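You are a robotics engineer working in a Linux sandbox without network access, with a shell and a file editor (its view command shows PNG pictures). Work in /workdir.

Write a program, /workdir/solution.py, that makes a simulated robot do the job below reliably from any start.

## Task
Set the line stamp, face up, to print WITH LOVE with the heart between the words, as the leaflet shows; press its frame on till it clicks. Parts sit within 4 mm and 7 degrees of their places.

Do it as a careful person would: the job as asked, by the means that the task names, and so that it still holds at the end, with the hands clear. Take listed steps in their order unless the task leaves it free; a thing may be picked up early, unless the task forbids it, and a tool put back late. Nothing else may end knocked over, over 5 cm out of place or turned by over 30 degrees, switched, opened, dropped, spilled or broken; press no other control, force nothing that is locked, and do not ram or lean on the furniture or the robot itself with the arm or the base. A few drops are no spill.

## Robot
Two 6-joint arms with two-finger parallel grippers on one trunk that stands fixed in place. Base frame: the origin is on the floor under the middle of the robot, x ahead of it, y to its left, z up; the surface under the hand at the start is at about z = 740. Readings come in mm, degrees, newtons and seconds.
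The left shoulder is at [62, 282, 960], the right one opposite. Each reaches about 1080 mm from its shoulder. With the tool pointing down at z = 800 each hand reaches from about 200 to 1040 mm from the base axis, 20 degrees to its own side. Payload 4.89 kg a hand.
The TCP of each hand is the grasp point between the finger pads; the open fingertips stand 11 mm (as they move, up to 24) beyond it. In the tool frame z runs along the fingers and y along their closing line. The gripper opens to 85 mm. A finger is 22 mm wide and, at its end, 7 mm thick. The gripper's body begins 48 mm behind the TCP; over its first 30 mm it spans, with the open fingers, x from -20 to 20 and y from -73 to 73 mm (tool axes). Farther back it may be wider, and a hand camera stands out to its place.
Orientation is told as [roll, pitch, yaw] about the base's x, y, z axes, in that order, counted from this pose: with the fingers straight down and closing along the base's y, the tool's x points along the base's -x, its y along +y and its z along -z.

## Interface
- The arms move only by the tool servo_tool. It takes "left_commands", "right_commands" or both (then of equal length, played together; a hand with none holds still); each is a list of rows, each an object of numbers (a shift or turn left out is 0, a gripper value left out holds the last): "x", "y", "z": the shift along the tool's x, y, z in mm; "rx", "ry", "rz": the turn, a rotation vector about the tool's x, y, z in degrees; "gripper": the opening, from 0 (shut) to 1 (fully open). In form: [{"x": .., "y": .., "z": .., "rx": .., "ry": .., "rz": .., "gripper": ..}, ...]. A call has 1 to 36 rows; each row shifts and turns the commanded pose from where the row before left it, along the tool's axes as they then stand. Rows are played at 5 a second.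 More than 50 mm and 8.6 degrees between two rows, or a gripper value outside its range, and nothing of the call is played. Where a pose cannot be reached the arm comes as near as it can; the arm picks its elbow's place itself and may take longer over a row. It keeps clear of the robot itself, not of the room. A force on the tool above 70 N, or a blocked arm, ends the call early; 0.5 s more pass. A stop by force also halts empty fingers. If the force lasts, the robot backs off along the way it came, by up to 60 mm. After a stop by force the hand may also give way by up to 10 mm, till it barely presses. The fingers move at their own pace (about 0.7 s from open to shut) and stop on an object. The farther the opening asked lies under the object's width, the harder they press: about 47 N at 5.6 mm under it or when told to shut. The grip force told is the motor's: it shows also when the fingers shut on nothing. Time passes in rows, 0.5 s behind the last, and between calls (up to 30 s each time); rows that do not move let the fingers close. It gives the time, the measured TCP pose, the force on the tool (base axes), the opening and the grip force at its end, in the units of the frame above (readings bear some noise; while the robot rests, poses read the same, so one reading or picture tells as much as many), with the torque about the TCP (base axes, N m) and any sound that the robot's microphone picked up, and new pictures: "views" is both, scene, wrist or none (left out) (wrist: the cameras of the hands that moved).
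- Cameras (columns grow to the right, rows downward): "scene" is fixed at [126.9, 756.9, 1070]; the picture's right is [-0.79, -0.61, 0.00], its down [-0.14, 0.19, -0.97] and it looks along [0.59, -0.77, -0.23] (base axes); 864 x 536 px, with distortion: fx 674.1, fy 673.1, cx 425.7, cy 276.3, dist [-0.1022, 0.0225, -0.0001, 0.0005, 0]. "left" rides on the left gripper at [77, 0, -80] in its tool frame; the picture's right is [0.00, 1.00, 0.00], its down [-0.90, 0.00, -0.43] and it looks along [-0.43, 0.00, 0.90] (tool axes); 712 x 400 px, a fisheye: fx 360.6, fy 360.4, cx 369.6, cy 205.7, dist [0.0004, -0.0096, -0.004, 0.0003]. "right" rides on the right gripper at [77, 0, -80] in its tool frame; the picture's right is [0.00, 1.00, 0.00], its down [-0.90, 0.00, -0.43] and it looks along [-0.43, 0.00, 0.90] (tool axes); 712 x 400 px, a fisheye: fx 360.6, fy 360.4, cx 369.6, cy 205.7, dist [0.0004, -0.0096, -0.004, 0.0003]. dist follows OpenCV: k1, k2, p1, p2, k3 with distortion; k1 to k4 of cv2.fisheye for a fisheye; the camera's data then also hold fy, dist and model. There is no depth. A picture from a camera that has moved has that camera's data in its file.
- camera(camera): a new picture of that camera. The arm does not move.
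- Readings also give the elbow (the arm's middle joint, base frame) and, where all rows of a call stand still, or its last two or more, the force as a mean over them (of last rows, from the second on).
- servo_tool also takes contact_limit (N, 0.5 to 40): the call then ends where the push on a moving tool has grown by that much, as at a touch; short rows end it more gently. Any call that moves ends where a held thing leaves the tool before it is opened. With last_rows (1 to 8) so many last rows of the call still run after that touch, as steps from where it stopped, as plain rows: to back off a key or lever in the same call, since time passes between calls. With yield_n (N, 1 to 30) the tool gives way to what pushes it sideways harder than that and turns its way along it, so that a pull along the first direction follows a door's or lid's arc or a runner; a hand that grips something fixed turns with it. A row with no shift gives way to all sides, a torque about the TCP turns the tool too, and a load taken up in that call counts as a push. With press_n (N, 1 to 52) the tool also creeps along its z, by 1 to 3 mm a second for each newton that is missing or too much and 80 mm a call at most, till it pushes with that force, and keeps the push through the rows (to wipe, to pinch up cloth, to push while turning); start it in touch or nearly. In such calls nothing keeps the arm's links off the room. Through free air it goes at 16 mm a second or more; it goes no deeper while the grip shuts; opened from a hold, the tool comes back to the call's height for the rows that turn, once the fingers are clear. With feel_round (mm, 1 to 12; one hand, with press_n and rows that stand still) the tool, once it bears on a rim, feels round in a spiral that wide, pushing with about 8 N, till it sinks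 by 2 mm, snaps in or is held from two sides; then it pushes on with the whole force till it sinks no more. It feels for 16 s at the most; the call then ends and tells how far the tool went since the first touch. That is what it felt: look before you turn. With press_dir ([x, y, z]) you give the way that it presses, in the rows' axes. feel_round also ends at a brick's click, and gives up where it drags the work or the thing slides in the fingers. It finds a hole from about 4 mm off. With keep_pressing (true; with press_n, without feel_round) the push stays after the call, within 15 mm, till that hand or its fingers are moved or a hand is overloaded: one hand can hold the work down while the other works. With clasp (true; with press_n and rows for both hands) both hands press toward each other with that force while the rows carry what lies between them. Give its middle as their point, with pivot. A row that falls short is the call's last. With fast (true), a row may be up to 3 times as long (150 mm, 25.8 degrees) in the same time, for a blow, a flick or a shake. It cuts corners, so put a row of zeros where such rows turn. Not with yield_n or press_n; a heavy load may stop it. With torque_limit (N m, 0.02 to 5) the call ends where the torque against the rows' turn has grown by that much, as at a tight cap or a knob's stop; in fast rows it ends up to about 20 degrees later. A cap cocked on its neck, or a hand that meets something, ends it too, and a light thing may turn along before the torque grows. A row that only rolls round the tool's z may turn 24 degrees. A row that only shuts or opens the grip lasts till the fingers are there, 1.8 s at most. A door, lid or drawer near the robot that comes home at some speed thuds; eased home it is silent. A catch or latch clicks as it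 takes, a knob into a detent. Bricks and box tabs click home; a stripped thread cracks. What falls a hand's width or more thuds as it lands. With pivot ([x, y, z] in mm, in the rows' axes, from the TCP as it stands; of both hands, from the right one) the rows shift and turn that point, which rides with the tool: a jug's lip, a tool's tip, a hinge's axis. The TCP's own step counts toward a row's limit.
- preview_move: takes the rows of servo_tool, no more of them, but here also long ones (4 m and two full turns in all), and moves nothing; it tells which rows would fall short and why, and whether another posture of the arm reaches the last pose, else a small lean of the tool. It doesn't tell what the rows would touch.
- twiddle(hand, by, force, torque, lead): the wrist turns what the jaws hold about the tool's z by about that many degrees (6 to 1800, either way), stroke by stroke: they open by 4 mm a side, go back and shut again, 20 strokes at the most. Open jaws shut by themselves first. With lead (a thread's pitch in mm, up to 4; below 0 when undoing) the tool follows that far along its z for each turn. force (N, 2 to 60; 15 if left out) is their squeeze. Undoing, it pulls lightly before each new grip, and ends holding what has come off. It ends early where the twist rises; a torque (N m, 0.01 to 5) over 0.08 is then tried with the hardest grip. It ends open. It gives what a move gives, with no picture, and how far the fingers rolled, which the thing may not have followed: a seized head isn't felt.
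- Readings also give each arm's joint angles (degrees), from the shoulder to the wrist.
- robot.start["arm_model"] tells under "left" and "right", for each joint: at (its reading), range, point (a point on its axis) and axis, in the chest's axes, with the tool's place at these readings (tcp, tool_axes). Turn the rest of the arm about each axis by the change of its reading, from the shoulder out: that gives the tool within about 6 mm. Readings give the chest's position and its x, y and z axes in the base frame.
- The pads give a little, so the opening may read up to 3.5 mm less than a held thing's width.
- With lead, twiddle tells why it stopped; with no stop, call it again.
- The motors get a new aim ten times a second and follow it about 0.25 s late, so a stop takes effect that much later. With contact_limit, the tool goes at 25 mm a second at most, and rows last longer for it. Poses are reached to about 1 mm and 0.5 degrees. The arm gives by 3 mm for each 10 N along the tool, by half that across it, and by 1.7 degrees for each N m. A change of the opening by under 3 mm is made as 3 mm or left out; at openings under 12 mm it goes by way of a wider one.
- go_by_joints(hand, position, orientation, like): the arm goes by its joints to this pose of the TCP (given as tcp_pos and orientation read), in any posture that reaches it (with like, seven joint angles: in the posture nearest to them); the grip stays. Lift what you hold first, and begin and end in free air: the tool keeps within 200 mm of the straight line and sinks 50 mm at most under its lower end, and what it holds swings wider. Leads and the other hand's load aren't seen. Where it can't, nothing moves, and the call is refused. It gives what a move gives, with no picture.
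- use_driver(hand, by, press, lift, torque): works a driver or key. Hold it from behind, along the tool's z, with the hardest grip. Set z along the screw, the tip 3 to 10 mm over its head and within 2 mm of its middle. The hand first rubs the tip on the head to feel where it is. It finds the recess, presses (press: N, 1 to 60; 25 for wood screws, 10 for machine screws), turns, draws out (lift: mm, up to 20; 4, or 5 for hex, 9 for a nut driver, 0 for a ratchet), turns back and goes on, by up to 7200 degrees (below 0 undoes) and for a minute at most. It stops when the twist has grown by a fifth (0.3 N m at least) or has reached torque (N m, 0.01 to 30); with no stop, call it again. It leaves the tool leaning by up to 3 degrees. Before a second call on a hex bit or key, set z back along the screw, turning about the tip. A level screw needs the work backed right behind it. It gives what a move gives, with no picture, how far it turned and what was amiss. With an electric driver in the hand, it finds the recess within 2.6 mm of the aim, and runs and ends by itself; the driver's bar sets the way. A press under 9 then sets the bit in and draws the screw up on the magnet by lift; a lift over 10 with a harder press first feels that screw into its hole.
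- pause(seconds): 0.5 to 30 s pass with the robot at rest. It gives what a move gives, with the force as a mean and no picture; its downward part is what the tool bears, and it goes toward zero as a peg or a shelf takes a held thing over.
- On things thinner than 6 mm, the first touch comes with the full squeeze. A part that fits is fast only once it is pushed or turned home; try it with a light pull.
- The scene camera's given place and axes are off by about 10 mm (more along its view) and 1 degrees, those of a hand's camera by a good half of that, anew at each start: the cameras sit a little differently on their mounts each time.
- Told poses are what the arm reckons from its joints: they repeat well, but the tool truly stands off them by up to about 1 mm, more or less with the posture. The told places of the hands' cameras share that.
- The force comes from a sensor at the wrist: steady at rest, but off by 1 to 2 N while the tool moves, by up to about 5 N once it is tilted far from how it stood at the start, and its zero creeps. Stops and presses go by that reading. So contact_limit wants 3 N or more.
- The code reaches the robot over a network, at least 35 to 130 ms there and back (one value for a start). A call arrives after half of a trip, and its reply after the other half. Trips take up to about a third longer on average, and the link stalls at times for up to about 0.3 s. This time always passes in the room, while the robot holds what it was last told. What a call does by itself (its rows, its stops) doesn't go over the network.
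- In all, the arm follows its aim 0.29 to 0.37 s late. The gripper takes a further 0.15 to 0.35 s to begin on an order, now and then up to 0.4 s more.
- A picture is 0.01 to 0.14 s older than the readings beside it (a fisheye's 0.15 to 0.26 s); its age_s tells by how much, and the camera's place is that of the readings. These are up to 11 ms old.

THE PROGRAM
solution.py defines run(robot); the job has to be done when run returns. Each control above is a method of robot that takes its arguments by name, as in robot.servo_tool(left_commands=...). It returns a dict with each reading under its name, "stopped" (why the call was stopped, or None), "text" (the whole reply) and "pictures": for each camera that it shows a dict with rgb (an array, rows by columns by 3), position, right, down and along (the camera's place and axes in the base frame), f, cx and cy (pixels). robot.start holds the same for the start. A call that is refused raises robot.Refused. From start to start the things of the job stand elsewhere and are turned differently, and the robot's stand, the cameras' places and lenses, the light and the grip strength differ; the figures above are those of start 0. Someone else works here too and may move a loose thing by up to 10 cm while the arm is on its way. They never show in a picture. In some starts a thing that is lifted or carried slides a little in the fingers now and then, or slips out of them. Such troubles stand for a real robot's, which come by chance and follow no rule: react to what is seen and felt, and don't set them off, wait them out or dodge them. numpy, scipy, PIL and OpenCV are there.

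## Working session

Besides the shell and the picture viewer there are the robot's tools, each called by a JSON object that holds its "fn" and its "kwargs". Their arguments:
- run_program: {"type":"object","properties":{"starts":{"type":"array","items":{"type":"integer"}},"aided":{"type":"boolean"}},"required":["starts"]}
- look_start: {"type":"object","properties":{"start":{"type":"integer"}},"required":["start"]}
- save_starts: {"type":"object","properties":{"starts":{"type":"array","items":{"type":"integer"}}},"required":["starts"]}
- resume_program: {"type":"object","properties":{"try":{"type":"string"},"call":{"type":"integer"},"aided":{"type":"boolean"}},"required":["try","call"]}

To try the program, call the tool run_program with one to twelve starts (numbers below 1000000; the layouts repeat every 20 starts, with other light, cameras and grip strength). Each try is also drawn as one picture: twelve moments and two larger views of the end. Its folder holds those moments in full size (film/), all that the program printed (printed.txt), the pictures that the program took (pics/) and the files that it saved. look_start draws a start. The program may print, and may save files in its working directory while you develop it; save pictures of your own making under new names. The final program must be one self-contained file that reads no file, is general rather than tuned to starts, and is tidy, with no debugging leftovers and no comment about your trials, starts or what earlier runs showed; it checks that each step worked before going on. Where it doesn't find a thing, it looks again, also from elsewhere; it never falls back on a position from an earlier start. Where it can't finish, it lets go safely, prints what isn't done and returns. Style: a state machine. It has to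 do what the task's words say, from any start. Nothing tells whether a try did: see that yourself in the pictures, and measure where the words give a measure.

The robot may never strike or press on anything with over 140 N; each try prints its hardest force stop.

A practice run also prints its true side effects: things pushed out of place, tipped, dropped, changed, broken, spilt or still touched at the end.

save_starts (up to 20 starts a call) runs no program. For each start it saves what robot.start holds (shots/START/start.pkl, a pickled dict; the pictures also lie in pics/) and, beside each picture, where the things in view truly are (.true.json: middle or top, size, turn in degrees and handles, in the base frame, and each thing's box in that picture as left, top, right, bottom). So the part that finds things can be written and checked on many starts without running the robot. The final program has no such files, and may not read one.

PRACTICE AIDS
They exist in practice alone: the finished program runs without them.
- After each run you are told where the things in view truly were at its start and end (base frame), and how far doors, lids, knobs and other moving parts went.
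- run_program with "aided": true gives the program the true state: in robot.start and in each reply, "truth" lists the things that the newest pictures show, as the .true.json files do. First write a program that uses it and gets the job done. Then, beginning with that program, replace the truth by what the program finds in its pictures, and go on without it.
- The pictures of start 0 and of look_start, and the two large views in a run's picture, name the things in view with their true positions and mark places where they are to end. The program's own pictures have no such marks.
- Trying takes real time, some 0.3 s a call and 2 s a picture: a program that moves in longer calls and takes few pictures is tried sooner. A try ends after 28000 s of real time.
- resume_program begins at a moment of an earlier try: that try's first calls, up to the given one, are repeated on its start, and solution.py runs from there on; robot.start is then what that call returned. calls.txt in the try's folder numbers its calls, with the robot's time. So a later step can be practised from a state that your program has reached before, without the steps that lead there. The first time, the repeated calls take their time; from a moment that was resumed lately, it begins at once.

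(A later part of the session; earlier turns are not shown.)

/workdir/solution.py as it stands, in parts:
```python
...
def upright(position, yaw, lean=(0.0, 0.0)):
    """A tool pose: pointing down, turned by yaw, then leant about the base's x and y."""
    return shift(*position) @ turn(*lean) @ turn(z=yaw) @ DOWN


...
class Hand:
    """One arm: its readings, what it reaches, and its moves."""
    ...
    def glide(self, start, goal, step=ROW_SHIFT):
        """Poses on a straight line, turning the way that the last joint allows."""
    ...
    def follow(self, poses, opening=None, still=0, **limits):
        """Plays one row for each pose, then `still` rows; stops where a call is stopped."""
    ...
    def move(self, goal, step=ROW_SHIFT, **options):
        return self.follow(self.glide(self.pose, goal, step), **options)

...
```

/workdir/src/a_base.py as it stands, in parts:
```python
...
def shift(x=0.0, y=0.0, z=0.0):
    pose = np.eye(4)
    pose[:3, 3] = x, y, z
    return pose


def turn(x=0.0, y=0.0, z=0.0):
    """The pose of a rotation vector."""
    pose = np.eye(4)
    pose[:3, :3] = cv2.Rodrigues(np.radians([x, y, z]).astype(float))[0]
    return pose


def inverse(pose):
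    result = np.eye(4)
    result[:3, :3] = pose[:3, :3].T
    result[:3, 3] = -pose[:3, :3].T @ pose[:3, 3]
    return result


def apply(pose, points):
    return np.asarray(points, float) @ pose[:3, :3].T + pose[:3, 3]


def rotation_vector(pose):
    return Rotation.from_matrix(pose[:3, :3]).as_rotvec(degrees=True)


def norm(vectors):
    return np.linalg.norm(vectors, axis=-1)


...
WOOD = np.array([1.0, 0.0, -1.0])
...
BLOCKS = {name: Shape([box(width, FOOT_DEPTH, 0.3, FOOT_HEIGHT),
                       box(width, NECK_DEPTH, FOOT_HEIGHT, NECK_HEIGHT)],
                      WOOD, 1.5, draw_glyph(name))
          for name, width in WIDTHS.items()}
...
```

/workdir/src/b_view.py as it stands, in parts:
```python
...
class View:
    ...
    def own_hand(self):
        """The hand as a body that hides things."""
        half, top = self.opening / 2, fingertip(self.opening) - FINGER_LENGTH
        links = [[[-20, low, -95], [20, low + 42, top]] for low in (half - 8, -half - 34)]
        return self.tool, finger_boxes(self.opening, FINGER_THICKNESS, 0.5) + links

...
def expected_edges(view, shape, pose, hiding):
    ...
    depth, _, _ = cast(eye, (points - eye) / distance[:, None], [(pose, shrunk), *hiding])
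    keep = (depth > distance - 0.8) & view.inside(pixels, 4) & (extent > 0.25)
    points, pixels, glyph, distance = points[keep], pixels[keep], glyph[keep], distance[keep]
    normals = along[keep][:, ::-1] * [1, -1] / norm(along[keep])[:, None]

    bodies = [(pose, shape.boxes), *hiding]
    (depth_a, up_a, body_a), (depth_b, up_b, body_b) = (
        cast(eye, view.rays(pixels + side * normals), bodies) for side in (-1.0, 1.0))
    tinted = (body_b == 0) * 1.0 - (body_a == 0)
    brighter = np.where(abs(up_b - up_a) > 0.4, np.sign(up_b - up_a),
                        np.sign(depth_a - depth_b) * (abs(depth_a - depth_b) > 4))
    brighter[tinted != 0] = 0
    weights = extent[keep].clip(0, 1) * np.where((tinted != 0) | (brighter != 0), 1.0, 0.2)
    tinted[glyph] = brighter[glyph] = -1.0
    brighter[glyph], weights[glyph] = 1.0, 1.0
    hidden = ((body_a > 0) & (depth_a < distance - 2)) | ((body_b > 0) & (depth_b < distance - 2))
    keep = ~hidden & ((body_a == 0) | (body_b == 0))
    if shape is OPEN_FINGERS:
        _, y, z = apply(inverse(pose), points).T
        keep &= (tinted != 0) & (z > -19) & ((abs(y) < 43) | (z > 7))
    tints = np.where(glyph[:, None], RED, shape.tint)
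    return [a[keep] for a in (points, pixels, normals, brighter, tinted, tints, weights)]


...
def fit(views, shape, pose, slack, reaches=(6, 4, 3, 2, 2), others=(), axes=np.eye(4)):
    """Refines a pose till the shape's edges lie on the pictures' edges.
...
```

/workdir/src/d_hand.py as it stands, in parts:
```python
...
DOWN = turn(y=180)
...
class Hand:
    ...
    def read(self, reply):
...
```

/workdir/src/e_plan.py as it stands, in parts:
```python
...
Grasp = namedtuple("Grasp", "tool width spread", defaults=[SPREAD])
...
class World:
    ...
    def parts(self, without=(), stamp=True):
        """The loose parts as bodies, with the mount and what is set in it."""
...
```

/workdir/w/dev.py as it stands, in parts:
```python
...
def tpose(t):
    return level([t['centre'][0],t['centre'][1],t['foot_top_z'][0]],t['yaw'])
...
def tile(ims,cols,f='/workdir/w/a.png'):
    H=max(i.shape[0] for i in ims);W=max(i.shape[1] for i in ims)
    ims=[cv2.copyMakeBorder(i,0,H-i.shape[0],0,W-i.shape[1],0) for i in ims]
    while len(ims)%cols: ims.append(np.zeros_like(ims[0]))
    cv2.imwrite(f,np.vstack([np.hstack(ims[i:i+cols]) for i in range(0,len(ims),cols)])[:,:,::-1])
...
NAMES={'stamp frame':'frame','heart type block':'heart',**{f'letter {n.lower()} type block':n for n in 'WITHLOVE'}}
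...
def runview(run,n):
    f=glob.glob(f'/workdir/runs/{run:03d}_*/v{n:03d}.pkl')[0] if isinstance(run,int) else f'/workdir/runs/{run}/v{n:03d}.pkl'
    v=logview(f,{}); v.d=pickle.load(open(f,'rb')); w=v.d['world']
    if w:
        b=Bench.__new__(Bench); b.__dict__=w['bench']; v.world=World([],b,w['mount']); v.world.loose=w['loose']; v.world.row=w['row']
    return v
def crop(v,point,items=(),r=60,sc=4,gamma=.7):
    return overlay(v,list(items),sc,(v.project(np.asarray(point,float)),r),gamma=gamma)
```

```bash
cd /workdir && cat > w/t16.py <<'E'
exec(open('w/dev.py').read())
ims=[]
for n in (20,32,37,38,42,45):
    v=runview(11,n); g=Grasp(*v.d['grasp']); nm=v.d['part']
    pose=v.tool@inverse(g.tool)
    print(n,nm,v.d['state'],v.opening)
    ims.append(crop(v,apply(pose,BLOCKS[nm].middle),[],r=65,sc=4))
tile(ims,3)
E
python w/t16.py
```

```text
20 W inspect 18.8
32 W inspect 18.8
37 W inspect 18.8
38 W carry 18.8
42 I inspect 19.2
45 I inspect 18.8
```

View /workdir/w/a.png

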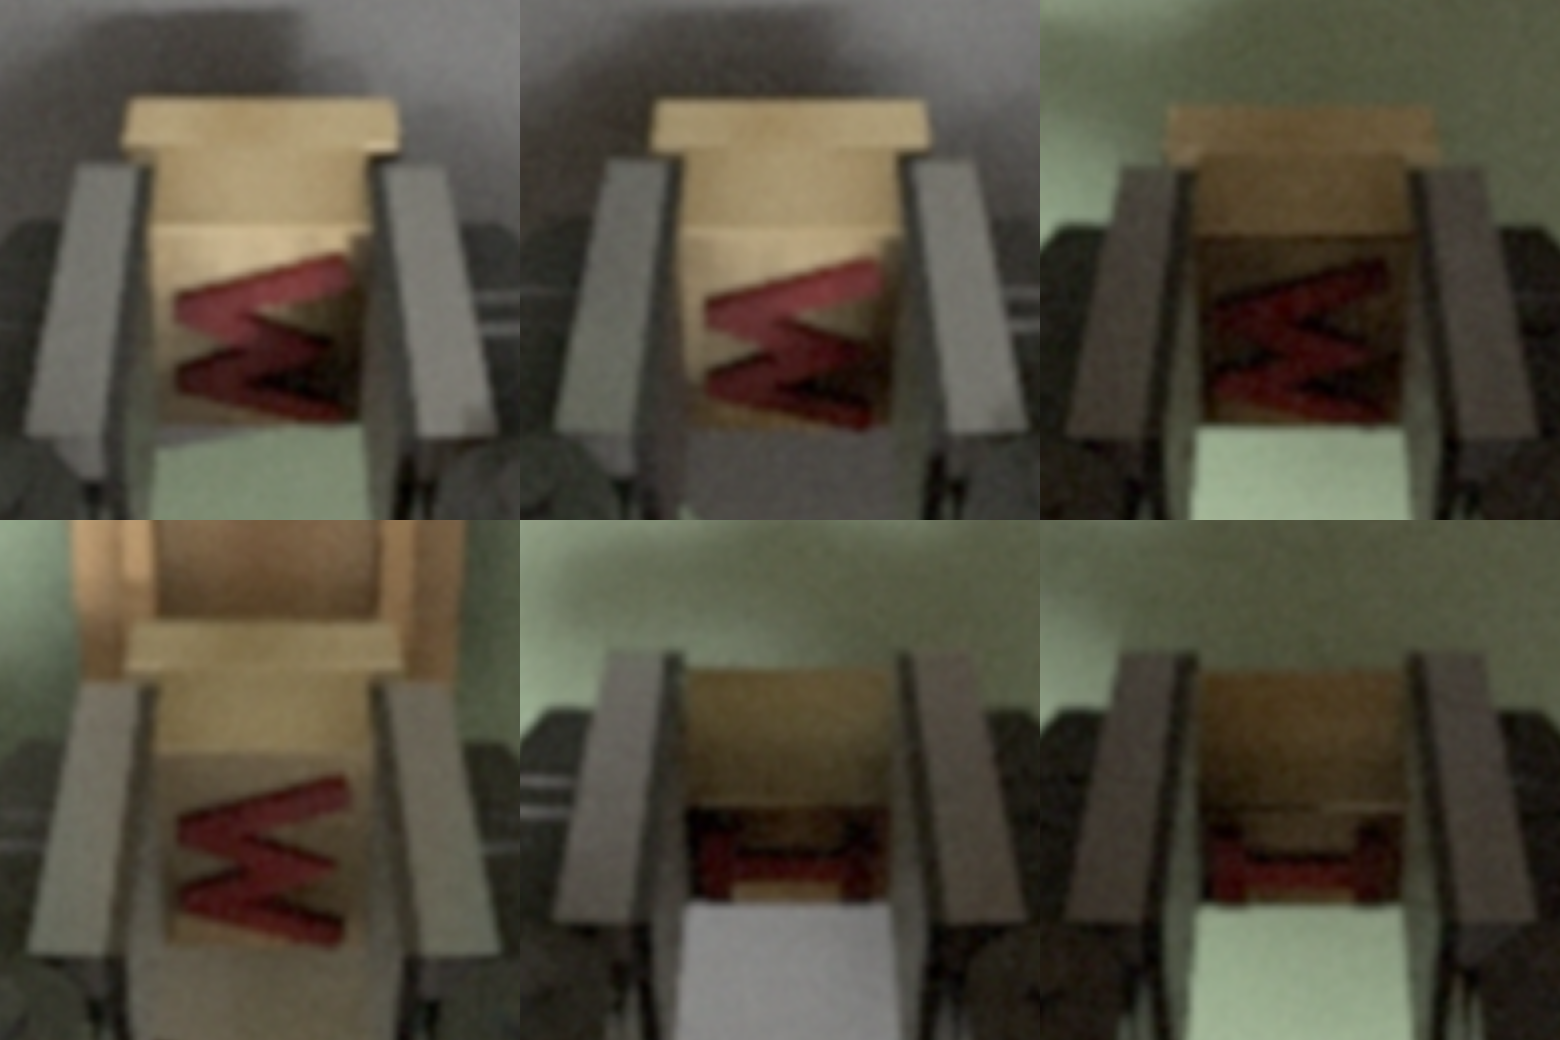

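```bash
cd /workdir && cat > w/t16.py <<'E'
exec(open('w/dev.py').read())
INV={v:k for k,v in NAMES.items()}
for n in (19,20,31,32,33,34,36,37,38,39,40,41,42,44,45,46):
    v=runview(11,n); nm=v.d['part']; t=v.d['truth'][INV[nm]]
    T=tpose(t); m=v.d['truth']['stamp mount']
    print(n,nm,v.d['state'],'true in tool',(inverse(v.tool)@T)[:3,3], 'believed',inverse(Grasp(*v.d['grasp']).tool)[:3,3] if v.d['grasp'] else '', t['centre'],t['foot_top_z'],m['centre'],m['yaw'])
print(t)
E
python w/t16.py; tail -5 runs/011_start0/calls.txt | cut -c1-300
```

```text
19 W approach true in tool [-0.53 -1.06 70.6 ] believed  [747.0, 285.0, 758.0] [746.0, 770.0] [749.0, -56.0, 752.0] 11.0
20 W inspect true in tool [-1.6   0.74 35.59] believed [-1.99  0.18 35.7 ] [747.0, 285.0, 800.0] [788.0, 812.0] [749.0, -56.0, 752.0] 11.0
31 W approach true in tool [-1.34 -0.34 69.7 ] believed  [762.0, 212.0, 758.0] [746.0, 770.0] [749.0, -56.0, 752.0] 11.0
32 W inspect true in tool [-1.38  0.14 34.11] believed [-1.62 -0.78 34.71] [762.0, 212.0, 801.0] [789.0, 813.0] [749.0, -56.0, 752.0] 11.0
33 W carry true in tool [-1.29  0.09 34.52] believed [-1.4  -0.14 33.98] [811.0, -45.0, 799.0] [787.0, 811.0] [749.0, -56.0, 752.0] 11.0
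34 W inspect true in tool [-1.29  0.09 34.52] believed [ 1.99 -0.76 31.64] [811.0, -45.0, 799.0] [787.0, 811.0] [749.0, -56.0, 752.0] 11.0
36 W approach true in tool [-1.57 -0.15 70.89] believed  [550.0, 12.0, 752.0] [740.0, 764.0] [749.0, -56.0, 752.0] 11.0
37 W inspect true in tool [-1.5   0.23 36.  ] believed [-2.29  0.12 36.5 ] [550.0, 12.0, 800.0] [788.0, 812.0] [749.0, -56.0, 752.0] 11.0
38 W carry true in tool [-2.32  0.51 36.03] believed [-3.34 -0.09 37.62] [809.0, -45.0, 801.0] [789.0, 813.0] [749.0, -56.0, 752.0] 11.0
39 W insert true in tool [-2.36  0.92 35.83] believed [-2.72 -0.28 36.45] [811.0, -44.0, 780.0] [768.0, 792.0] [749.0, -56.0, 752.0] 11.0
40 W check_block true in tool [-22.23  -0.12  71.59] believed  [816.0, -43.0, 767.0] [755.0, 779.0] [751.0, -56.0, 752.0] 11.0
41 I approach true in tool [-8.25  0.94 71.79] believed  [558.0, 240.0, 752.0] [740.0, 764.0] [751.0, -56.0, 752.0] 11.0
42 I inspect true in tool [-6.18 -0.18 35.46] believed [-6.14 -0.67 35.89] [558.0, 240.0, 800.0] [788.0, 812.0] [751.0, -56.0, 752.0] 11.0
44 I approach true in tool [-5.56  0.08 69.52] believed  [543.0, 9.0, 752.0] [740.0, 764.0] [751.0, -56.0, 752.0] 11.0
45 I inspect true in tool [-6.12  0.23 35.28] believed [-6.16  0.11 35.88] [543.0, 10.0, 800.0] [788.0, 812.0] [751.0, -56.0, 752.0] 11.0
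46 I carry true in tool [-6.11  0.55 35.36] believed [-9.52 -0.07 40.82] [793.0, -46.0, 804.0] [792.0, 816.0] [751.0, -56.0, 752.0] 11.0
{'name': 'letter i type block', 'centre': [793.0, -46.0, 804.0], 'size': [12.0, 25.0, 24.0], 'yaw': 11.0, 'tilt': 3, 'foot_top_z': [792.0, 816.0]}
175 254.9 s servo_tool
176 255.0 s camera
177 257.7 s servo_tool
178 258.6 s servo_tool
179 258.7 s camera
```

```bash
cd /workdir && cat > w/t16.py <<'E'
exec(open('w/dev.py').read())
ims=[]
for n,n0 in ((20,20),(32,32),(33,32),(37,37),(38,37),(39,37),(42,42),(45,45),(46,45)):
    v=runview(11,n); nm=v.d['part']; g=Grasp(*runview(11,n0).d['grasp'])
    P=inverse(g.tool); 
    # centred between the fingers
    a=rotation_vector(DOWN@P) 
    P0=P.copy(); ry=np.degrees(np.arctan2(-P[0,2],-P[2,2]))
    P=shift(P[0,3],0,P[2,3])@turn(y=ry)@DOWN
    pose=v.tool@P
    out=[]
    for slack in ((.01,.01,.01,.01,.01,.01),(.01,1,4,.01,.01,.01),(4,1,.01,.01,.01,.01),(.01,1,4,.01,.01,1),(.1,1,4,.01,.3,.01),(4,1,4,.01,.01,.01),(4,1,4,.01,5,.01)):
        f=fit([v],BLOCKS[nm],pose,slack,(4,3,2,2),axes=v.tool)
        d=inverse(v.tool)@f.pose@inverse(P)
        mid=apply(inverse(v.tool)@f.pose,BLOCKS[nm].middle)-apply(P,BLOCKS[nm].middle)
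        out.append('%.2f %s %s'%(f.score,mid.round(1),rotation_vector(d)[1:].round(1)))
    print(n,nm,'%.1f'%ry,' | '.join(out))
    ims.append(crop(v,apply(pose,BLOCKS[nm].middle),[(BLOCKS[nm],pose)],r=55,sc=4))
tile(ims,3)
E
python w/t16.py
```

```text
20 W -0.1 0.54 [ 0. -0.  0.] [0. 0.] | 0.53 [0.  0.  0.2] [0. 0.] | 0.55 [ 0.1  0.  -0. ] [0. 0.] | 0.54 [ 0.  -0.   0.2] [0.  0.2] | 0.54 [ 0.  -0.   0.1] [0.1 0. ] | 0.58 [ 0.7 -0.  -0.9] [-0.  0.] | 0.58 [ 0.8 -0.  -1.1] [-0.2  0. ]
32 W 0.3 0.35 [-0.  0. -0.] [0. 0.] | 0.54 [ 0.  -0.  -0.5] [0. 0.] | 0.52 [-0.3 -0.  -0. ] [0. 0.] | 0.54 [ 0.  -0.  -0.5] [0. 0.] | 0.54 [ 0.  -0.  -0.5] [ 0.1 -0. ] | 0.55 [ 0.4 -0.  -1.1] [ 0. -0.] | 0.56 [ 1.2  0.4 -2.3] [-1.2  0. ]
33 W 0.3 0.25 [-0.  0. -0.] [0. 0.] | 0.36 [-0.   0.1 -0.5] [0. 0.] | 0.35 [-0.4  0.1 -0. ] [0. 0.] | 0.35 [-0.   0.1 -0.5] [0.  0.1] | 0.35 [-0.   0.1 -0.4] [0. 0.] | 0.38 [ 3.1  0.7 -4.4] [0. 0.] | 0.39 [ 2.7  0.5 -2.9] [2.6 0. ]
37 W -0.0 0.19 [-0.  0. -0.] [0. 0.] | 0.41 [-0.  -0.1 -0.8] [-0.  0.] | 0.42 [-0.5 -0.1  0. ] [0. 0.] | 0.41 [-0.  -0.1 -0.8] [-0.   0.2] | 0.41 [-0.  -0.1 -0.8] [-0.1  0. ] | 0.42 [-0.7 -0.1  0.2] [0. 0.] | 0.44 [-1.4 -0.2  1.5] [0.9 0. ]
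38 W -0.0 0.11 [-0.  0. -0.] [0. 0.] | 0.42 [ 0.  -0.2 -0.9] [ 0. -0.] | 0.42 [-0.7 -0.2 -0. ] [0. 0.] | 0.42 [ 0.  -0.2 -0.9] [ 0. -0.] | 0.42 [ 0.  -0.2 -0.9] [ 0. -0.] | 0.42 [-0.  -0.2 -0.9] [ 0. -0.] | 0.46 [-0.3 -0.3 -0.3] [ 0.6 -0. ]
39 W -0.0 0.15 [-0.  0. -0.] [0. 0.] | 0.41 [-0.  -0.2 -0.9] [0. 0.] | 0.40 [-0.7 -0.2 -0. ] [0. 0.] | 0.41 [-0.  -0.2 -0.9] [0.  0.2] | 0.41 [-0.  -0.2 -0.9] [0. 0.] | 0.41 [-0.1 -0.2 -0.8] [0. 0.] | 0.44 [ 2.5 -0.6 -3. ] [ 3.5 -0. ]
42 I -0.1 0.45 [-0. -0. -0.] [-0. -0.] | 0.49 [-0.  -0.  -0.2] [-0.  0.] | 0.49 [-0.1 -0.   0. ] [-0.  0.] | 0.49 [-0.  -0.  -0.2] [-0.  0.] | 0.48 [-0.  -0.  -0.1] [-0.1  0. ] | 0.52 [-0.8 -0.   1. ] [-0.  0.] | 0.51 [ 0.5 -0.  -0.6] [-2.2  0. ]
45 I -0.2 0.36 [-0. -0. -0.] [-0. -0.] | 0.50 [-0.  -0.  -0.8] [ 0. -0.] | 0.48 [-0.5 -0.   0. ] [-0. -0.] | 0.49 [-0.   0.  -0.6] [ 0.  -0.8] | 0.50 [-0.  -0.  -0.8] [ 0. -0.] | 0.46 [-0.8 -0.   0.4] [ 0. -0.] | 0.53 [-2.2 -0.   2.4] [ 1.9 -0. ]
46 I -0.2 0.08 [-0. -0. -0.] [ 0. -0.] | 0.24 [ 0.  -0.  -0.9] [ 0. -0.] | 0.22 [-0.8 -0.  -0. ] [ 0. -0.] | 0.24 [ 0.  -0.  -0.9] [ 0. -0.] | 0.24 [ 0.  -0.  -0.9] [ 0. -0.] | 0.30 [ 5.8 -0.  -7.4] [ 0. -0.] | 0.36 [ 1.2 -0.  -1. ] [5.9 0. ]
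```

View /workdir/w/a.png

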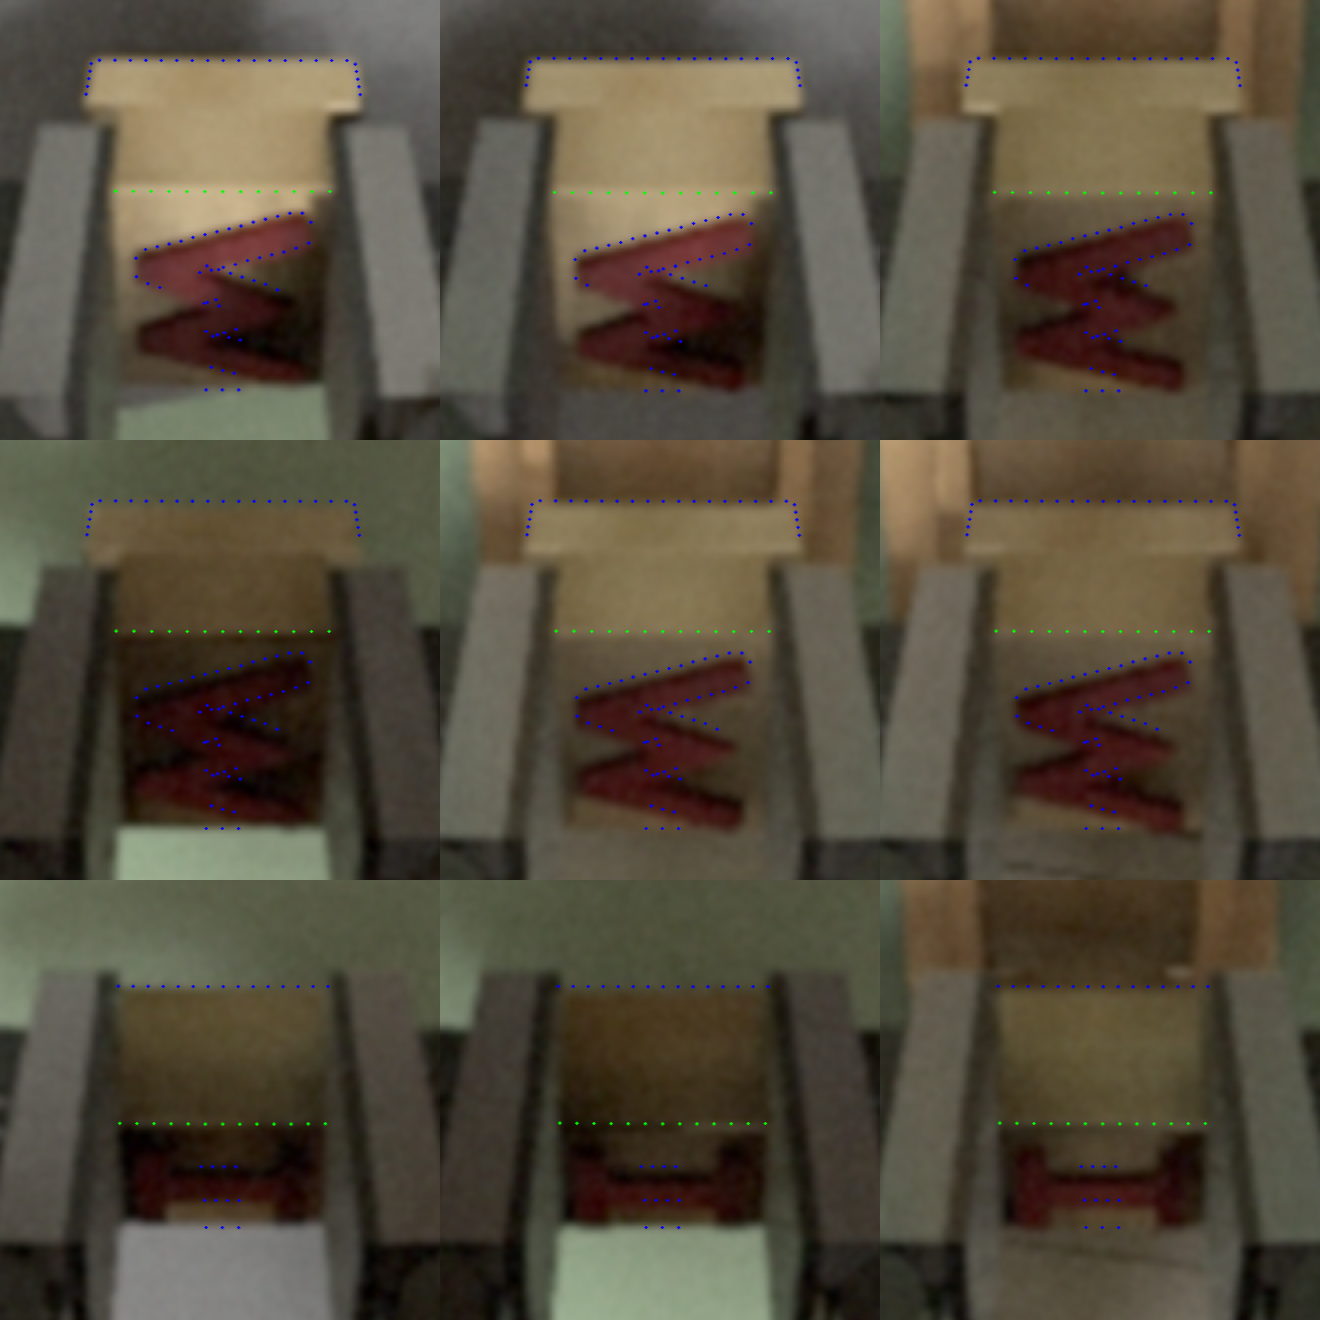

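```bash
cd /workdir && cat > w/servo_test.py <<'E'

def run(robot):
    h = Hand(robot, "left")
    h.move(upright((760, 60, 900), 15), opening=29)
    f = open("servo.txt", "w")
    for label, kw, dz, still in (("plain3", {}, 3, 0), ("plain3still", {}, 3, 2), ("limit3", dict(contact_limit=5), 3, 0), ("limit1", dict(contact_limit=5), 1, 0), ("plain30", {}, 30, 0)):
        for k in range(14):
            z = dz if k < 7 else -dz
            if dz == 30: z = dz * (-1) ** k
            r = robot.servo_tool(left_commands=[{"z": z}] + [{}] * still, **kw)
            h.read(r)
            print(label, z, *h.pose[:3, 3].round(2), *r["left_orientation"], r["t"], file=f, flush=True)
    print(r.keys())
E
cat src/[a-y]_*.py w/servo_test.py > solution.py
```

```text
(no output)
```

{"fn": "run_program", "kwargs": {"starts": [2], "aided": true}}

```text
start 2: the program ran to its end; ended at 66 s after 71 calls; force stops 0; side effects: none; picture: runs/012_start2/film.png
truly, at the start (base frame, mm): stamp mount middle [631.0, -66.0, 752.0], turned -31.0 degrees; letter w type block middle [688.0, 229.0, 758.0], turned -5.0 degrees; letter i type block middle [563.0, 39.0, 752.0], turned -64.0 degrees; letter t type block middle [730.0, 78.0, 752.0], turned -77.0 degrees; letter h type block middle [499.0, 347.0, 752.0], turned 91.0 degrees; heart type block middle [570.0, 391.0, 752.0], turned 5.0 degrees; letter l type block middle [626.0, 270.0, 758.0], turned 79.0 degrees; letter o type block middle [735.0, 34.0, 752.0], turned -74.0 degrees; letter v type block middle [637.0, 51.0, 752.0], turned 23.0 degrees; letter e type block middle [645.0, 315.0, 758.0], turned -90.0 degrees; stamp frame middle [614.0, -298.0, 757.0], turned -121.0 degrees; frame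 rest middle [614.0, -298.0, 746.0], turned -121.0 degrees; type board middle [645.0, 247.0, 743.0], turned -90.0 degrees; line stamp leaflet middle [909.0, -76.0, 873.0], turned -88.0 degrees
truly, at the end (base frame, mm): stamp mount middle [631.0, -66.0, 752.0], turned -31.0 degrees; letter w type block middle [688.0, 229.0, 758.0], turned -5.0 degrees; letter i type block middle [563.0, 39.0, 752.0], turned -64.0 degrees; letter t type block middle [730.0, 78.0, 752.0], turned -77.0 degrees; letter h type block middle [499.0, 347.0, 752.0], turned 91.0 degrees; heart type block middle [570.0, 391.0, 752.0], turned 5.0 degrees; letter l type block middle [626.0, 270.0, 758.0], turned 79.0 degrees; letter o type block middle [735.0, 34.0, 752.0], turned -74.0 degrees; letter v type block middle [637.0, 51.0, 752.0], turned 23.0 degrees; letter e type block middle [645.0, 315.0, 758.0], turned -90.0 degrees; stamp frame middle [614.0, -298.0, 757.0], turned -121.0 degrees; line stamp leaflet middle [909.0, -76.0, 873.0], turned -88.0 degrees; frame rest middle [614.0, -298.0, 746.0], turned -121.0 degrees; type board middle [645.0, 247.0, 743.0], turned -90.0 degrees
dict_keys(['stopped', 'text', 't', 'left_tcp_pos', 'left_orientation', 'left_wrist_force', 'left_wrist_torque', 'left_opening', 'left_grasp_force', 'left_joint angles', 'left_elbow', 'right_tcp_pos', 'right_orientation', 'right_wrist_force', 'right_wrist_torque', 'right_opening', 'right_grasp_force', 'right_joint angles', 'right_elbow', "left joints allow a turn about the tool's z of", 'chest position', 'chest axes', 'truth', 'pictures'])
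```

```bash
cd /workdir && python - <<'E'
import numpy as np
np.set_printoptions(precision=2,suppress=True,linewidth=220)
L=[l.split() for l in open('runs/012_start2/servo.txt')]
z=900
rows={}
for l in L:
    z-=float(l[1]); rows.setdefault(l[0],[]).append([float(l[2])-760,float(l[3])-60,float(l[4])-z,float(l[5]),float(l[6]),float(l[7])-15,float(l[8])])
for k,r in rows.items():
    r=np.array(r); print(k,'dt',np.diff(r[:,6]).mean().round(2)); print(r[:,:3].T); print(' sd',r[:,:6].std(0),'mean',r[:,:6].mean(0))
E
```

```text
plain3 dt 0.83
[[ 0.2  0.   0.   0.3  0.5  0.4  0.   0.4  0.2  0.2  0.1  0.4  0.2  0.1]
 [-0.1 -0.2 -0.2 -0.1 -0.2 -0.1 -0.3 -0.1 -0.1  0.1  0.  -0.2  0.1 -0.2]
 [-0.2  0.7  0.5  0.3  0.1  0.1  0.1  0.2  0.2  0.4  0.2 -0.2 -0.2  0.1]]
 sd [0.16 0.11 0.25 0.   0.   0.  ] mean [ 0.21 -0.11  0.16  0.2   0.1  -0.2 ]
plain3still dt 1.22
[[ 0.1  0.4  0.4  0.5  0.3  0.3  0.4  0.2  0.6  0.4  0.4  0.2  0.2  0.4]
 [ 0.1  0.   0.   0.   0.   0.   0.1  0.   0.   0.   0.1  0.1  0.2  0.1]
 [-0.2  0.4  0.5  0.5  0.3  0.4  0.2  0.5  0.5  0.4 -0.4 -0.7 -0.3  0. ]]
 sd [0.13 0.06 0.38 0.   0.   0.  ] mean [ 0.34  0.05  0.15  0.2   0.1  -0.2 ]
limit3 dt 0.82
[[ 0.2  0.3  0.2  0.3  0.4  0.4  0.   0.3  0.3 -0.1  0.2  0.2  0.5  0.6]
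 [ 0.1  0.2  0.2  0.1  0.3  0.1  0.1  0.2  0.3  0.3  0.3  0.4  0.4  0.5]
 [ 0.5  0.5  0.2  0.1 -0.2  0.2  0.2  0.   0.2  0.2  0.2  0.5  0.2 -0.4]]
 sd [0.17 0.12 0.24 0.   0.   0.  ] mean [ 0.27  0.25  0.17  0.2   0.1  -0.2 ]
limit1 dt 0.82
[[0.5 0.3 0.4 0.5 0.5 0.4 0.2 0.5 0.5 0.5 0.6 0.6 0.5 0.5]
 [0.5 0.4 0.4 0.2 0.4 0.2 0.5 0.2 0.2 0.2 0.4 0.4 0.4 0.2]
 [0.5 0.4 0.3 0.3 0.3 0.2 0.3 0.  0.3 0.5 0.4 0.3 0.5 0.3]]
 sd [0.1  0.12 0.13 0.   0.   0.  ] mean [ 0.46  0.33  0.33  0.2   0.1  -0.2 ]
plain30 dt 0.83
[[ 0.2  0.  -0.3  0.1 -0.2  0.5 -0.1  0.4 -0.1  0.4  0.2  0.6  0.1  0.6]
 [-0.4 -0.5 -0.3  0.  -0.1 -0.3 -0.4 -0.1 -0.3 -0.1 -0.3 -0.2 -0.4 -0.3]
 [ 0.  -0.2  1.  -0.9  0.5 -0.4 -0.3  0.   0.3 -0.5  0.1  0.2  0.3  0. ]]
 sd [0.28 0.14 0.45 0.   0.03 0.  ] mean [ 0.17 -0.26  0.01  0.2   0.09 -0.2 ]
```

```bash
cd /workdir && cat > w/servo_test.py <<'E'

def run(robot):
    h = Hand(robot, "left")
    f = open("servo.txt", "w")
    rng = np.random.default_rng(0)
    aim = h.pose.copy()
    def go(goal, mode, step=40, **kw):
        nonlocal aim
        real = h.pose
        start = {"meas": real, "cmd": aim, "pos": shift(*(real[:3, 3] - aim[:3, 3])) @ aim, "half": shift(*(real[:3, 3] - aim[:3, 3]) / 2) @ aim}[mode]
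        h.pose = start
        h.follow(h.glide(start, goal, step), **kw)
        aim = aim @ inverse(start) @ goal
        e = inverse(goal) @ h.pose; c = inverse(aim) @ h.pose
        return np.r_[e[:3, 3], rotation_vector(e), c[:3, 3], rotation_vector(c)].round(2)
    for k in range(12):
        spot = np.array([rng.uniform(550, 780), rng.uniform(-100, 100), 880]); yaw = rng.uniform(-60, 60)
        for mode in ("meas", "cmd", "pos", "half"):
            go(upright(spot + (-30, 80, 40), yaw + 25), "cmd")
            back = aim
            print(mode, 0, *go(upright(spot + (0, 0, 32), yaw), mode, still=1), file=f)
            s2 = spot + np.r_[rng.normal(0, .5, 2), 0]
            print(mode, 1, *go(upright(s2 + (0, 0, 13), yaw), mode, 4, contact_limit=5), file=f)
            print(mode, 2, *go(upright(s2 + (0, 0, 10.5), yaw), mode, 3, contact_limit=5), file=f)
            print(mode, 3, *go(upright(s2 + (0, 0, 7.5), yaw), mode, 1, contact_limit=5), file=f, flush=True)
E
cat src/[a-y]_*.py w/servo_test.py > solution.py
```

```text
(no output)
```

{"fn": "run_program", "kwargs": {"starts": [2], "aided": true}}

```text
start 2: the program crashed; ended at 96 s after 67 calls; force stops 0; side effects: none; picture: runs/013_start2/film.png
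truly, at the start (base frame, mm): stamp mount middle [631.0, -66.0, 752.0], turned -31.0 degrees; letter w type block middle [688.0, 229.0, 758.0], turned -5.0 degrees; letter i type block middle [563.0, 39.0, 752.0], turned -64.0 degrees; letter t type block middle [730.0, 78.0, 752.0], turned -77.0 degrees; letter h type block middle [499.0, 347.0, 752.0], turned 91.0 degrees; heart type block middle [570.0, 391.0, 752.0], turned 5.0 degrees; letter l type block middle [626.0, 270.0, 758.0], turned 79.0 degrees; letter o type block middle [735.0, 34.0, 752.0], turned -74.0 degrees; letter v type block middle [637.0, 51.0, 752.0], turned 23.0 degrees; letter e type block middle [645.0, 315.0, 758.0], turned -90.0 degrees; stamp frame middle [614.0, -298.0, 757.0], turned -121.0 degrees; frame rest middle [614.0, -298.0, 746.0], turned -121.0 degrees; type board middle [645.0, 247.0, 743.0], turned -90.0 degrees; line stamp leaflet middle [909.0, -76.0, 873.0], turned -88.0 degrees
truly, at the end (base frame, mm): stamp mount middle [631.0, -66.0, 752.0], turned -31.0 degrees; letter w type block middle [688.0, 229.0, 758.0], turned -5.0 degrees; letter i type block middle [563.0, 39.0, 752.0], turned -64.0 degrees; letter t type block middle [730.0, 78.0, 752.0], turned -77.0 degrees; letter h type block middle [499.0, 347.0, 752.0], turned 91.0 degrees; heart type block middle [570.0, 391.0, 752.0], turned 5.0 degrees; letter l type block middle [626.0, 270.0, 758.0], turned 79.0 degrees; letter o type block middle [735.0, 34.0, 752.0], turned -74.0 degrees; letter v type block middle [637.0, 51.0, 752.0], turned 23.0 degrees; letter e type block middle [645.0, 315.0, 758.0], turned -90.0 degrees; stamp frame middle [614.0, -298.0, 757.0], turned -121.0 degrees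; type board middle [645.0, 247.0, 743.0], turned -90.0 degrees; frame rest middle [614.0, -298.0, 746.0], turned -121.0 degrees; line stamp leaflet middle [909.0, -76.0, 873.0], turned -88.0 degrees
Traceback (most recent call last):
  File "solution.py", line 1521, in run
    print(mode, 0, *go(upright(spot + (0, 0, 32), yaw), mode, still=1), file=f)
                    ~~^^^^^^^^^^^^^^^^^^^^^^^^^^^^^^^^^^^^^^^^^^^^^^^^
  File "solution.py", line 1512, in go
    h.follow(h.glide(start, goal, step), **kw)
    ~~~~~~~~^^^^^^^^^^^^^^^^^^^^^^^^^^^^^^^^^^
  File "solution.py", line 861, in follow
    reply = self.robot.servo_tool(**commands, **limits)
Refused: row 1 steps farther than a row can; nothing moved
```

```bash
cd /workdir && python - <<'E'
import numpy as np
np.set_printoptions(precision=2,suppress=True,linewidth=220)
L=[l.split() for l in open('runs/013_start2/servo.txt')]
rows={}
for l in L: rows.setdefault((l[0],l[1]),[]).append([float(x) for x in l[2:]])
for k,r in rows.items():
    r=np.array(r); print(k,'rms to goal',np.sqrt((r[:,:6]**2).mean(0)),' to cmd',np.sqrt((r[:,6:]**2).mean(0)))
for l in L[:32]: print(*l)
E
```

```text
('meas', '0') rms to goal [0.58 0.72 0.49 0.26 0.15 0.23]  to cmd [1.23 0.61 0.6  0.19 0.09 0.15]
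('meas', '1') rms to goal [0.53 0.47 0.34 0.22 0.21 0.14]  to cmd [0.76 0.9  0.54 0.09 0.18 0.08]
('meas', '2') rms to goal [0.75 0.21 0.09 0.22 0.23 0.16]  to cmd [1.25 1.09 0.57 0.18 0.07 0.2 ]
('meas', '3') rms to goal [0.38 0.53 0.17 0.12 0.24 0.26]  to cmd [0.9  1.09 0.61 0.08 0.25 0.12]
('cmd', '0') rms to goal [0.37 0.81 1.01 0.17 0.14 0.14]  to cmd [0.37 0.81 1.01 0.17 0.14 0.14]
('cmd', '1') rms to goal [0.71 0.58 0.7  0.17 0.14 0.24]  to cmd [0.71 0.58 0.7  0.17 0.14 0.24]
('cmd', '2') rms to goal [0.62 0.62 0.22 0.17 0.14 0.24]  to cmd [0.62 0.62 0.22 0.17 0.14 0.24]
('cmd', '3') rms to goal [0.67 0.72 0.48 0.17 0.14 0.24]  to cmd [0.67 0.72 0.48 0.17 0.14 0.24]
('pos', '0') rms to goal [0.37 0.55 0.22 0.14 0.22 0.09]  to cmd [0.25 0.51 1.1  0.14 0.22 0.09]
('pos', '1') rms to goal [0.6  0.22 0.5  0.13 0.22 0.11]  to cmd [0.53 0.52 1.18 0.13 0.22 0.11]
('pos', '2') rms to goal [0.63 0.22 0.75 0.13 0.22 0.11]  to cmd [0.81 0.55 0.59 0.13 0.22 0.11]
('pos', '3') rms to goal [0.39 0.34 0.7  0.13 0.22 0.11]  to cmd [0.65 0.65 0.97 0.13 0.22 0.11]
('half', '0') rms to goal [0.18 0.63 0.28 0.25 0.08 0.25]  to cmd [0.6  0.75 0.62 0.25 0.08 0.25]
('half', '1') rms to goal [0.33 0.66 0.35 0.22 0.1  0.16]  to cmd [0.61 0.98 0.65 0.22 0.1  0.16]
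('half', '2') rms to goal [0.43 0.69 0.51 0.22 0.1  0.17]  to cmd [0.73 1.09 0.74 0.22 0.1  0.17]
('half', '3') rms to goal [0.42 0.86 0.22 0.22 0.1  0.16]  to cmd [0.6  1.37 0.59 0.22 0.1  0.16]
meas 0 0.12 1.3 -0.3 0.1 -0.2 -0.08 -0.26 0.47 0.5 -0.04 -0.03 0.03
meas 1 0.42 -0.75 -0.4 0.1 -0.3 -0.08 0.14 -0.27 0.1 0.06 -0.33 -0.05
meas 2 -0.74 0.03 0.0 -0.1 0.4 -0.18 -0.61 -0.24 0.1 -0.04 0.08 -0.23
meas 3 0.21 0.94 0.3 0.1 -0.3 0.42 -0.39 0.7 0.4 0.06 -0.22 0.19
cmd 0 -0.46 -0.32 1.2 -0.1 0.2 -0.18 -0.46 -0.32 1.2 -0.1 0.2 -0.18
cmd 1 -0.12 -0.19 0.7 -0.1 0.2 -0.28 -0.12 -0.19 0.7 -0.1 0.2 -0.28
cmd 2 -0.16 0.03 0.2 -0.1 0.2 -0.28 -0.16 0.03 0.2 -0.1 0.2 -0.28
cmd 3 -0.1 -0.05 0.1 -0.1 0.2 -0.28 -0.1 -0.05 0.1 -0.1 0.2 -0.28
pos 0 -0.28 0.29 0.2 -0.2 -0.1 -0.08 0.18 0.24 1.5 -0.2 -0.1 -0.08
pos 1 -1.02 0.05 0.0 -0.2 -0.1 -0.18 -0.84 0.3 1.5 -0.2 -0.1 -0.18
pos 2 0.37 0.16 -0.7 -0.2 -0.1 -0.18 -0.47 0.46 0.8 -0.2 -0.1 -0.18
pos 3 0.53 0.28 0.6 -0.2 -0.1 -0.18 0.06 0.74 1.4 -0.2 -0.1 -0.18
half 0 -0.23 -0.65 0.2 -0.3 -0.0 0.12 -0.65 -0.27 0.9 -0.3 -0.0 0.12
half 1 -0.18 0.52 0.2 -0.3 -0.1 0.02 -0.5 0.39 0.65 -0.3 -0.1 0.02
half 2 -0.13 0.8 0.8 -0.3 -0.1 0.12 -0.38 1.0 1.13 -0.3 -0.1 0.12
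half 3 -0.1 0.94 0.2 -0.3 -0.1 0.02 -0.29 1.44 0.76 -0.3 -0.1 0.02
meas 0 0.14 -0.18 0.3 -0.4 0.0 -0.37 -0.82 0.58 0.71 -0.22 -0.08 -0.24
meas 1 -0.01 0.35 -0.2 0.3 0.2 0.13 -0.86 1.01 0.51 0.08 0.12 -0.11
meas 2 0.3 0.07 0.1 0.0 -0.2 0.13 -0.55 1.07 0.62 0.08 -0.08 0.02
meas 3 0.33 -0.15 -0.1 0.0 -0.2 0.13 -0.24 0.92 0.52 0.08 -0.28 0.15
cmd 0 -0.28 0.98 0.9 -0.2 -0.1 -0.07 -0.28 0.98 0.9 -0.2 -0.1 -0.07
cmd 1 0.17 0.77 0.9 -0.2 -0.1 -0.17 0.17 0.77 0.9 -0.2 -0.1 -0.17
cmd 2 0.09 0.72 0.3 -0.2 -0.1 -0.17 0.09 0.72 0.3 -0.2 -0.1 -0.17
cmd 3 -0.24 0.85 0.8 -0.2 -0.1 -0.17 -0.24 0.85 0.8 -0.2 -0.1 -0.17
pos 0 0.29 -0.57 0.3 0.1 -0.2 0.13 -0.27 0.83 1.0 0.1 -0.2 0.13
pos 1 0.21 -0.14 -0.5 0.1 -0.2 0.03 -0.06 0.69 0.5 0.1 -0.2 0.03
pos 2 -0.81 0.13 0.1 0.1 -0.2 0.03 -0.87 0.82 0.6 0.1 -0.2 0.03
pos 3 0.41 -0.25 -0.8 0.1 -0.2 0.03 -0.47 0.57 -0.2 0.1 -0.2 0.03
half 0 -0.11 0.37 0.2 -0.1 -0.1 0.33 -0.12 1.13 0.2 -0.1 -0.1 0.33
half 1 -0.35 0.77 0.4 -0.1 -0.1 0.23 -0.42 1.33 0.5 -0.1 -0.1 0.23
half 2 -0.19 0.88 -0.3 -0.1 -0.1 0.23 -0.4 1.55 -0.05 -0.1 -0.1 0.23
half 3 -0.71 0.77 -0.1 -0.1 -0.1 0.23 -0.91 1.54 -0.12 -0.1 -0.1 0.23
```

```bash
cd /workdir && python - <<'E'
import re
p='src/b_view.py'; s=open(p).read()
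s=s.replace('''        links = [[[-20, low, -95], [20, low + 42, top]] for low in (half - 8, -half - 34)]
''','''        inner, outer = 0.8 * half + 1, half + 34
        links = [[[-20, inner, -95], [20, outer, top]], [[-20, -outer, -95], [20, -inner, top]]]
''')
s=s.replace('''    tinted = (body_b == 0) * 1.0 - (body_a == 0)
''','''    tinted = (body_b == 0) * 1.0 - (body_a == 0)
    if shape.tint is WOOD:
        tinted[(body_a > 0) | (body_b > 0)] = 0
''')
s=s.replace('''    tinted[glyph] = brighter[glyph] = -1.0
    brighter[glyph], weights[glyph] = 1.0, 1.0
''','''    in_the_hands_shade = norm(points - view.tool[:3, 3]) < 30
    brighter[in_the_hands_shade] = 0
    tinted[glyph], brighter[glyph], weights[glyph] = -1.0, 1.0, 1.0
''')
open(p,'w').write(s)
E
cat > w/t16.py <<'E'
exec(open('w/dev.py').read())
ims=[]
for n,n0 in ((20,20),(32,32),(33,32),(37,37),(38,37),(39,37),(42,42),(45,45),(46,45)):
    v=runview(11,n); nm=v.d['part']; g=Grasp(*runview(11,n0).d['grasp'])
    P=inverse(g.tool); 
    P0=P.copy(); ry=np.degrees(np.arctan2(-P[0,2],-P[2,2]))
    P=shift(P[0,3],0,P[2,3])@turn(y=ry)@DOWN
    pose=v.tool@P
    out=[]; others=v.world.parts()
    for slack in ((.01,1,4,.01,.01,.01),(4,1,4,.01,.01,.01),(4,1,4,.01,5,.01)):
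        f=fit([v],BLOCKS[nm],pose,slack,(4,3,2,2),axes=v.tool,others=others)
        d=inverse(v.tool)@f.pose@inverse(P)
        mid=apply(inverse(v.tool)@f.pose,BLOCKS[nm].middle)-apply(P,BLOCKS[nm].middle)
        out.append('%.2f/%d %s %s'%(f.score,f.seen,mid.round(1),rotation_vector(d)[1:2].round(1)))
    al=[]
    for z,a in ((-3,0),(3,0),(6,0),(0,8),(0,-8),(0,16),(0,-16)):
        ab=v.tool@shift(z=15); q=ab@shift(z=z)@turn(y=a)@inverse(ab)@pose
        f=fit([v],BLOCKS[nm],q,(.01,1,4,.01,.01,.01),(4,3,2,2),axes=v.tool,others=others); al.append(f.score)
    print(n,nm,' | '.join(out),np.array(al))
E
python w/t16.py
```

```text
20 W 0.51/130 [ 0.  -0.1  0.1] [0.] | 0.55/130 [ 0.7 -0.1 -0.9] [0.] | 0.56/130 [ 0.3 -0.1 -0.3] [0.6] [0.09 0.52 0.08 0.28 0.3  0.2  0.33]
32 W 0.58/129 [ 0.  -0.1 -0.6] [0.] | 0.58/129 [ 0.3 -0.1 -1. ] [0.] | 0.59/129 [ 0.1 -0.1 -0.5] [0.5] [0.59 0.15 0.18 0.26 0.26 0.21 0.16]
33 W 0.56/129 [-0.  -0.  -0.5] [0.] | 0.56/129 [-0.2 -0.  -0.3] [0.] | 0.56/140 [ 2.8 -0.  -3.3] [2.7] [0.56 0.14 0.18 0.24 0.29 0.21 0.24]
37 W 0.44/130 [-0.  -0.1 -0.6] [-0.] | 0.47/129 [-1.1 -0.1  1. ] [0.] | 0.47/129 [-1.2 -0.1  1.2] [0.3] [0.47 0.1  0.12 0.26 0.25 0.22 0.25]
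38 W 0.54/129 [-0.  -0.2 -0.8] [0.] | 0.54/129 [-0.2 -0.2 -0.5] [0.] | 0.55/144 [ 2.8 -0.4 -3.4] [3.2] [0.54 0.1  0.21 0.24 0.31 0.19 0.21]
39 W 0.53/129 [-0.  -0.3 -0.8] [0.] | 0.54/139 [-0.2 -0.3 -0.6] [0.] | 0.56/144 [ 2.6 -0.4 -3.3] [3.] [0.53 0.17 0.2  0.29 0.28 0.21 0.22]
42 I 0.55/104 [-0.  -0.2 -0.2] [0.] | 0.58/97 [-0.7  0.   0.6] [0.] | 0.62/97 [-1.5  0.1  1.9] [1.2] [0.22 0.15 0.18 0.42 0.31 0.3  0.3 ]
45 I 0.50/96 [-0.  -0.1 -0.5] [0.] | 0.50/96 [-0.3 -0.1 -0.1] [0.] | 0.57/97 [-2.2 -0.   2.4] [2.3] [0.2  0.15 0.12 0.46 0.44 0.3  0.38]
46 I 0.53/96 [-0.  -0.  -0.7] [0.] | 0.54/96 [-0.2  0.  -0.4] [0.] | 0.53/96 [-0.3  0.  -0.3] [0.1] [0.52 0.18 0.16 0.41 0.45 0.31 0.41]
```

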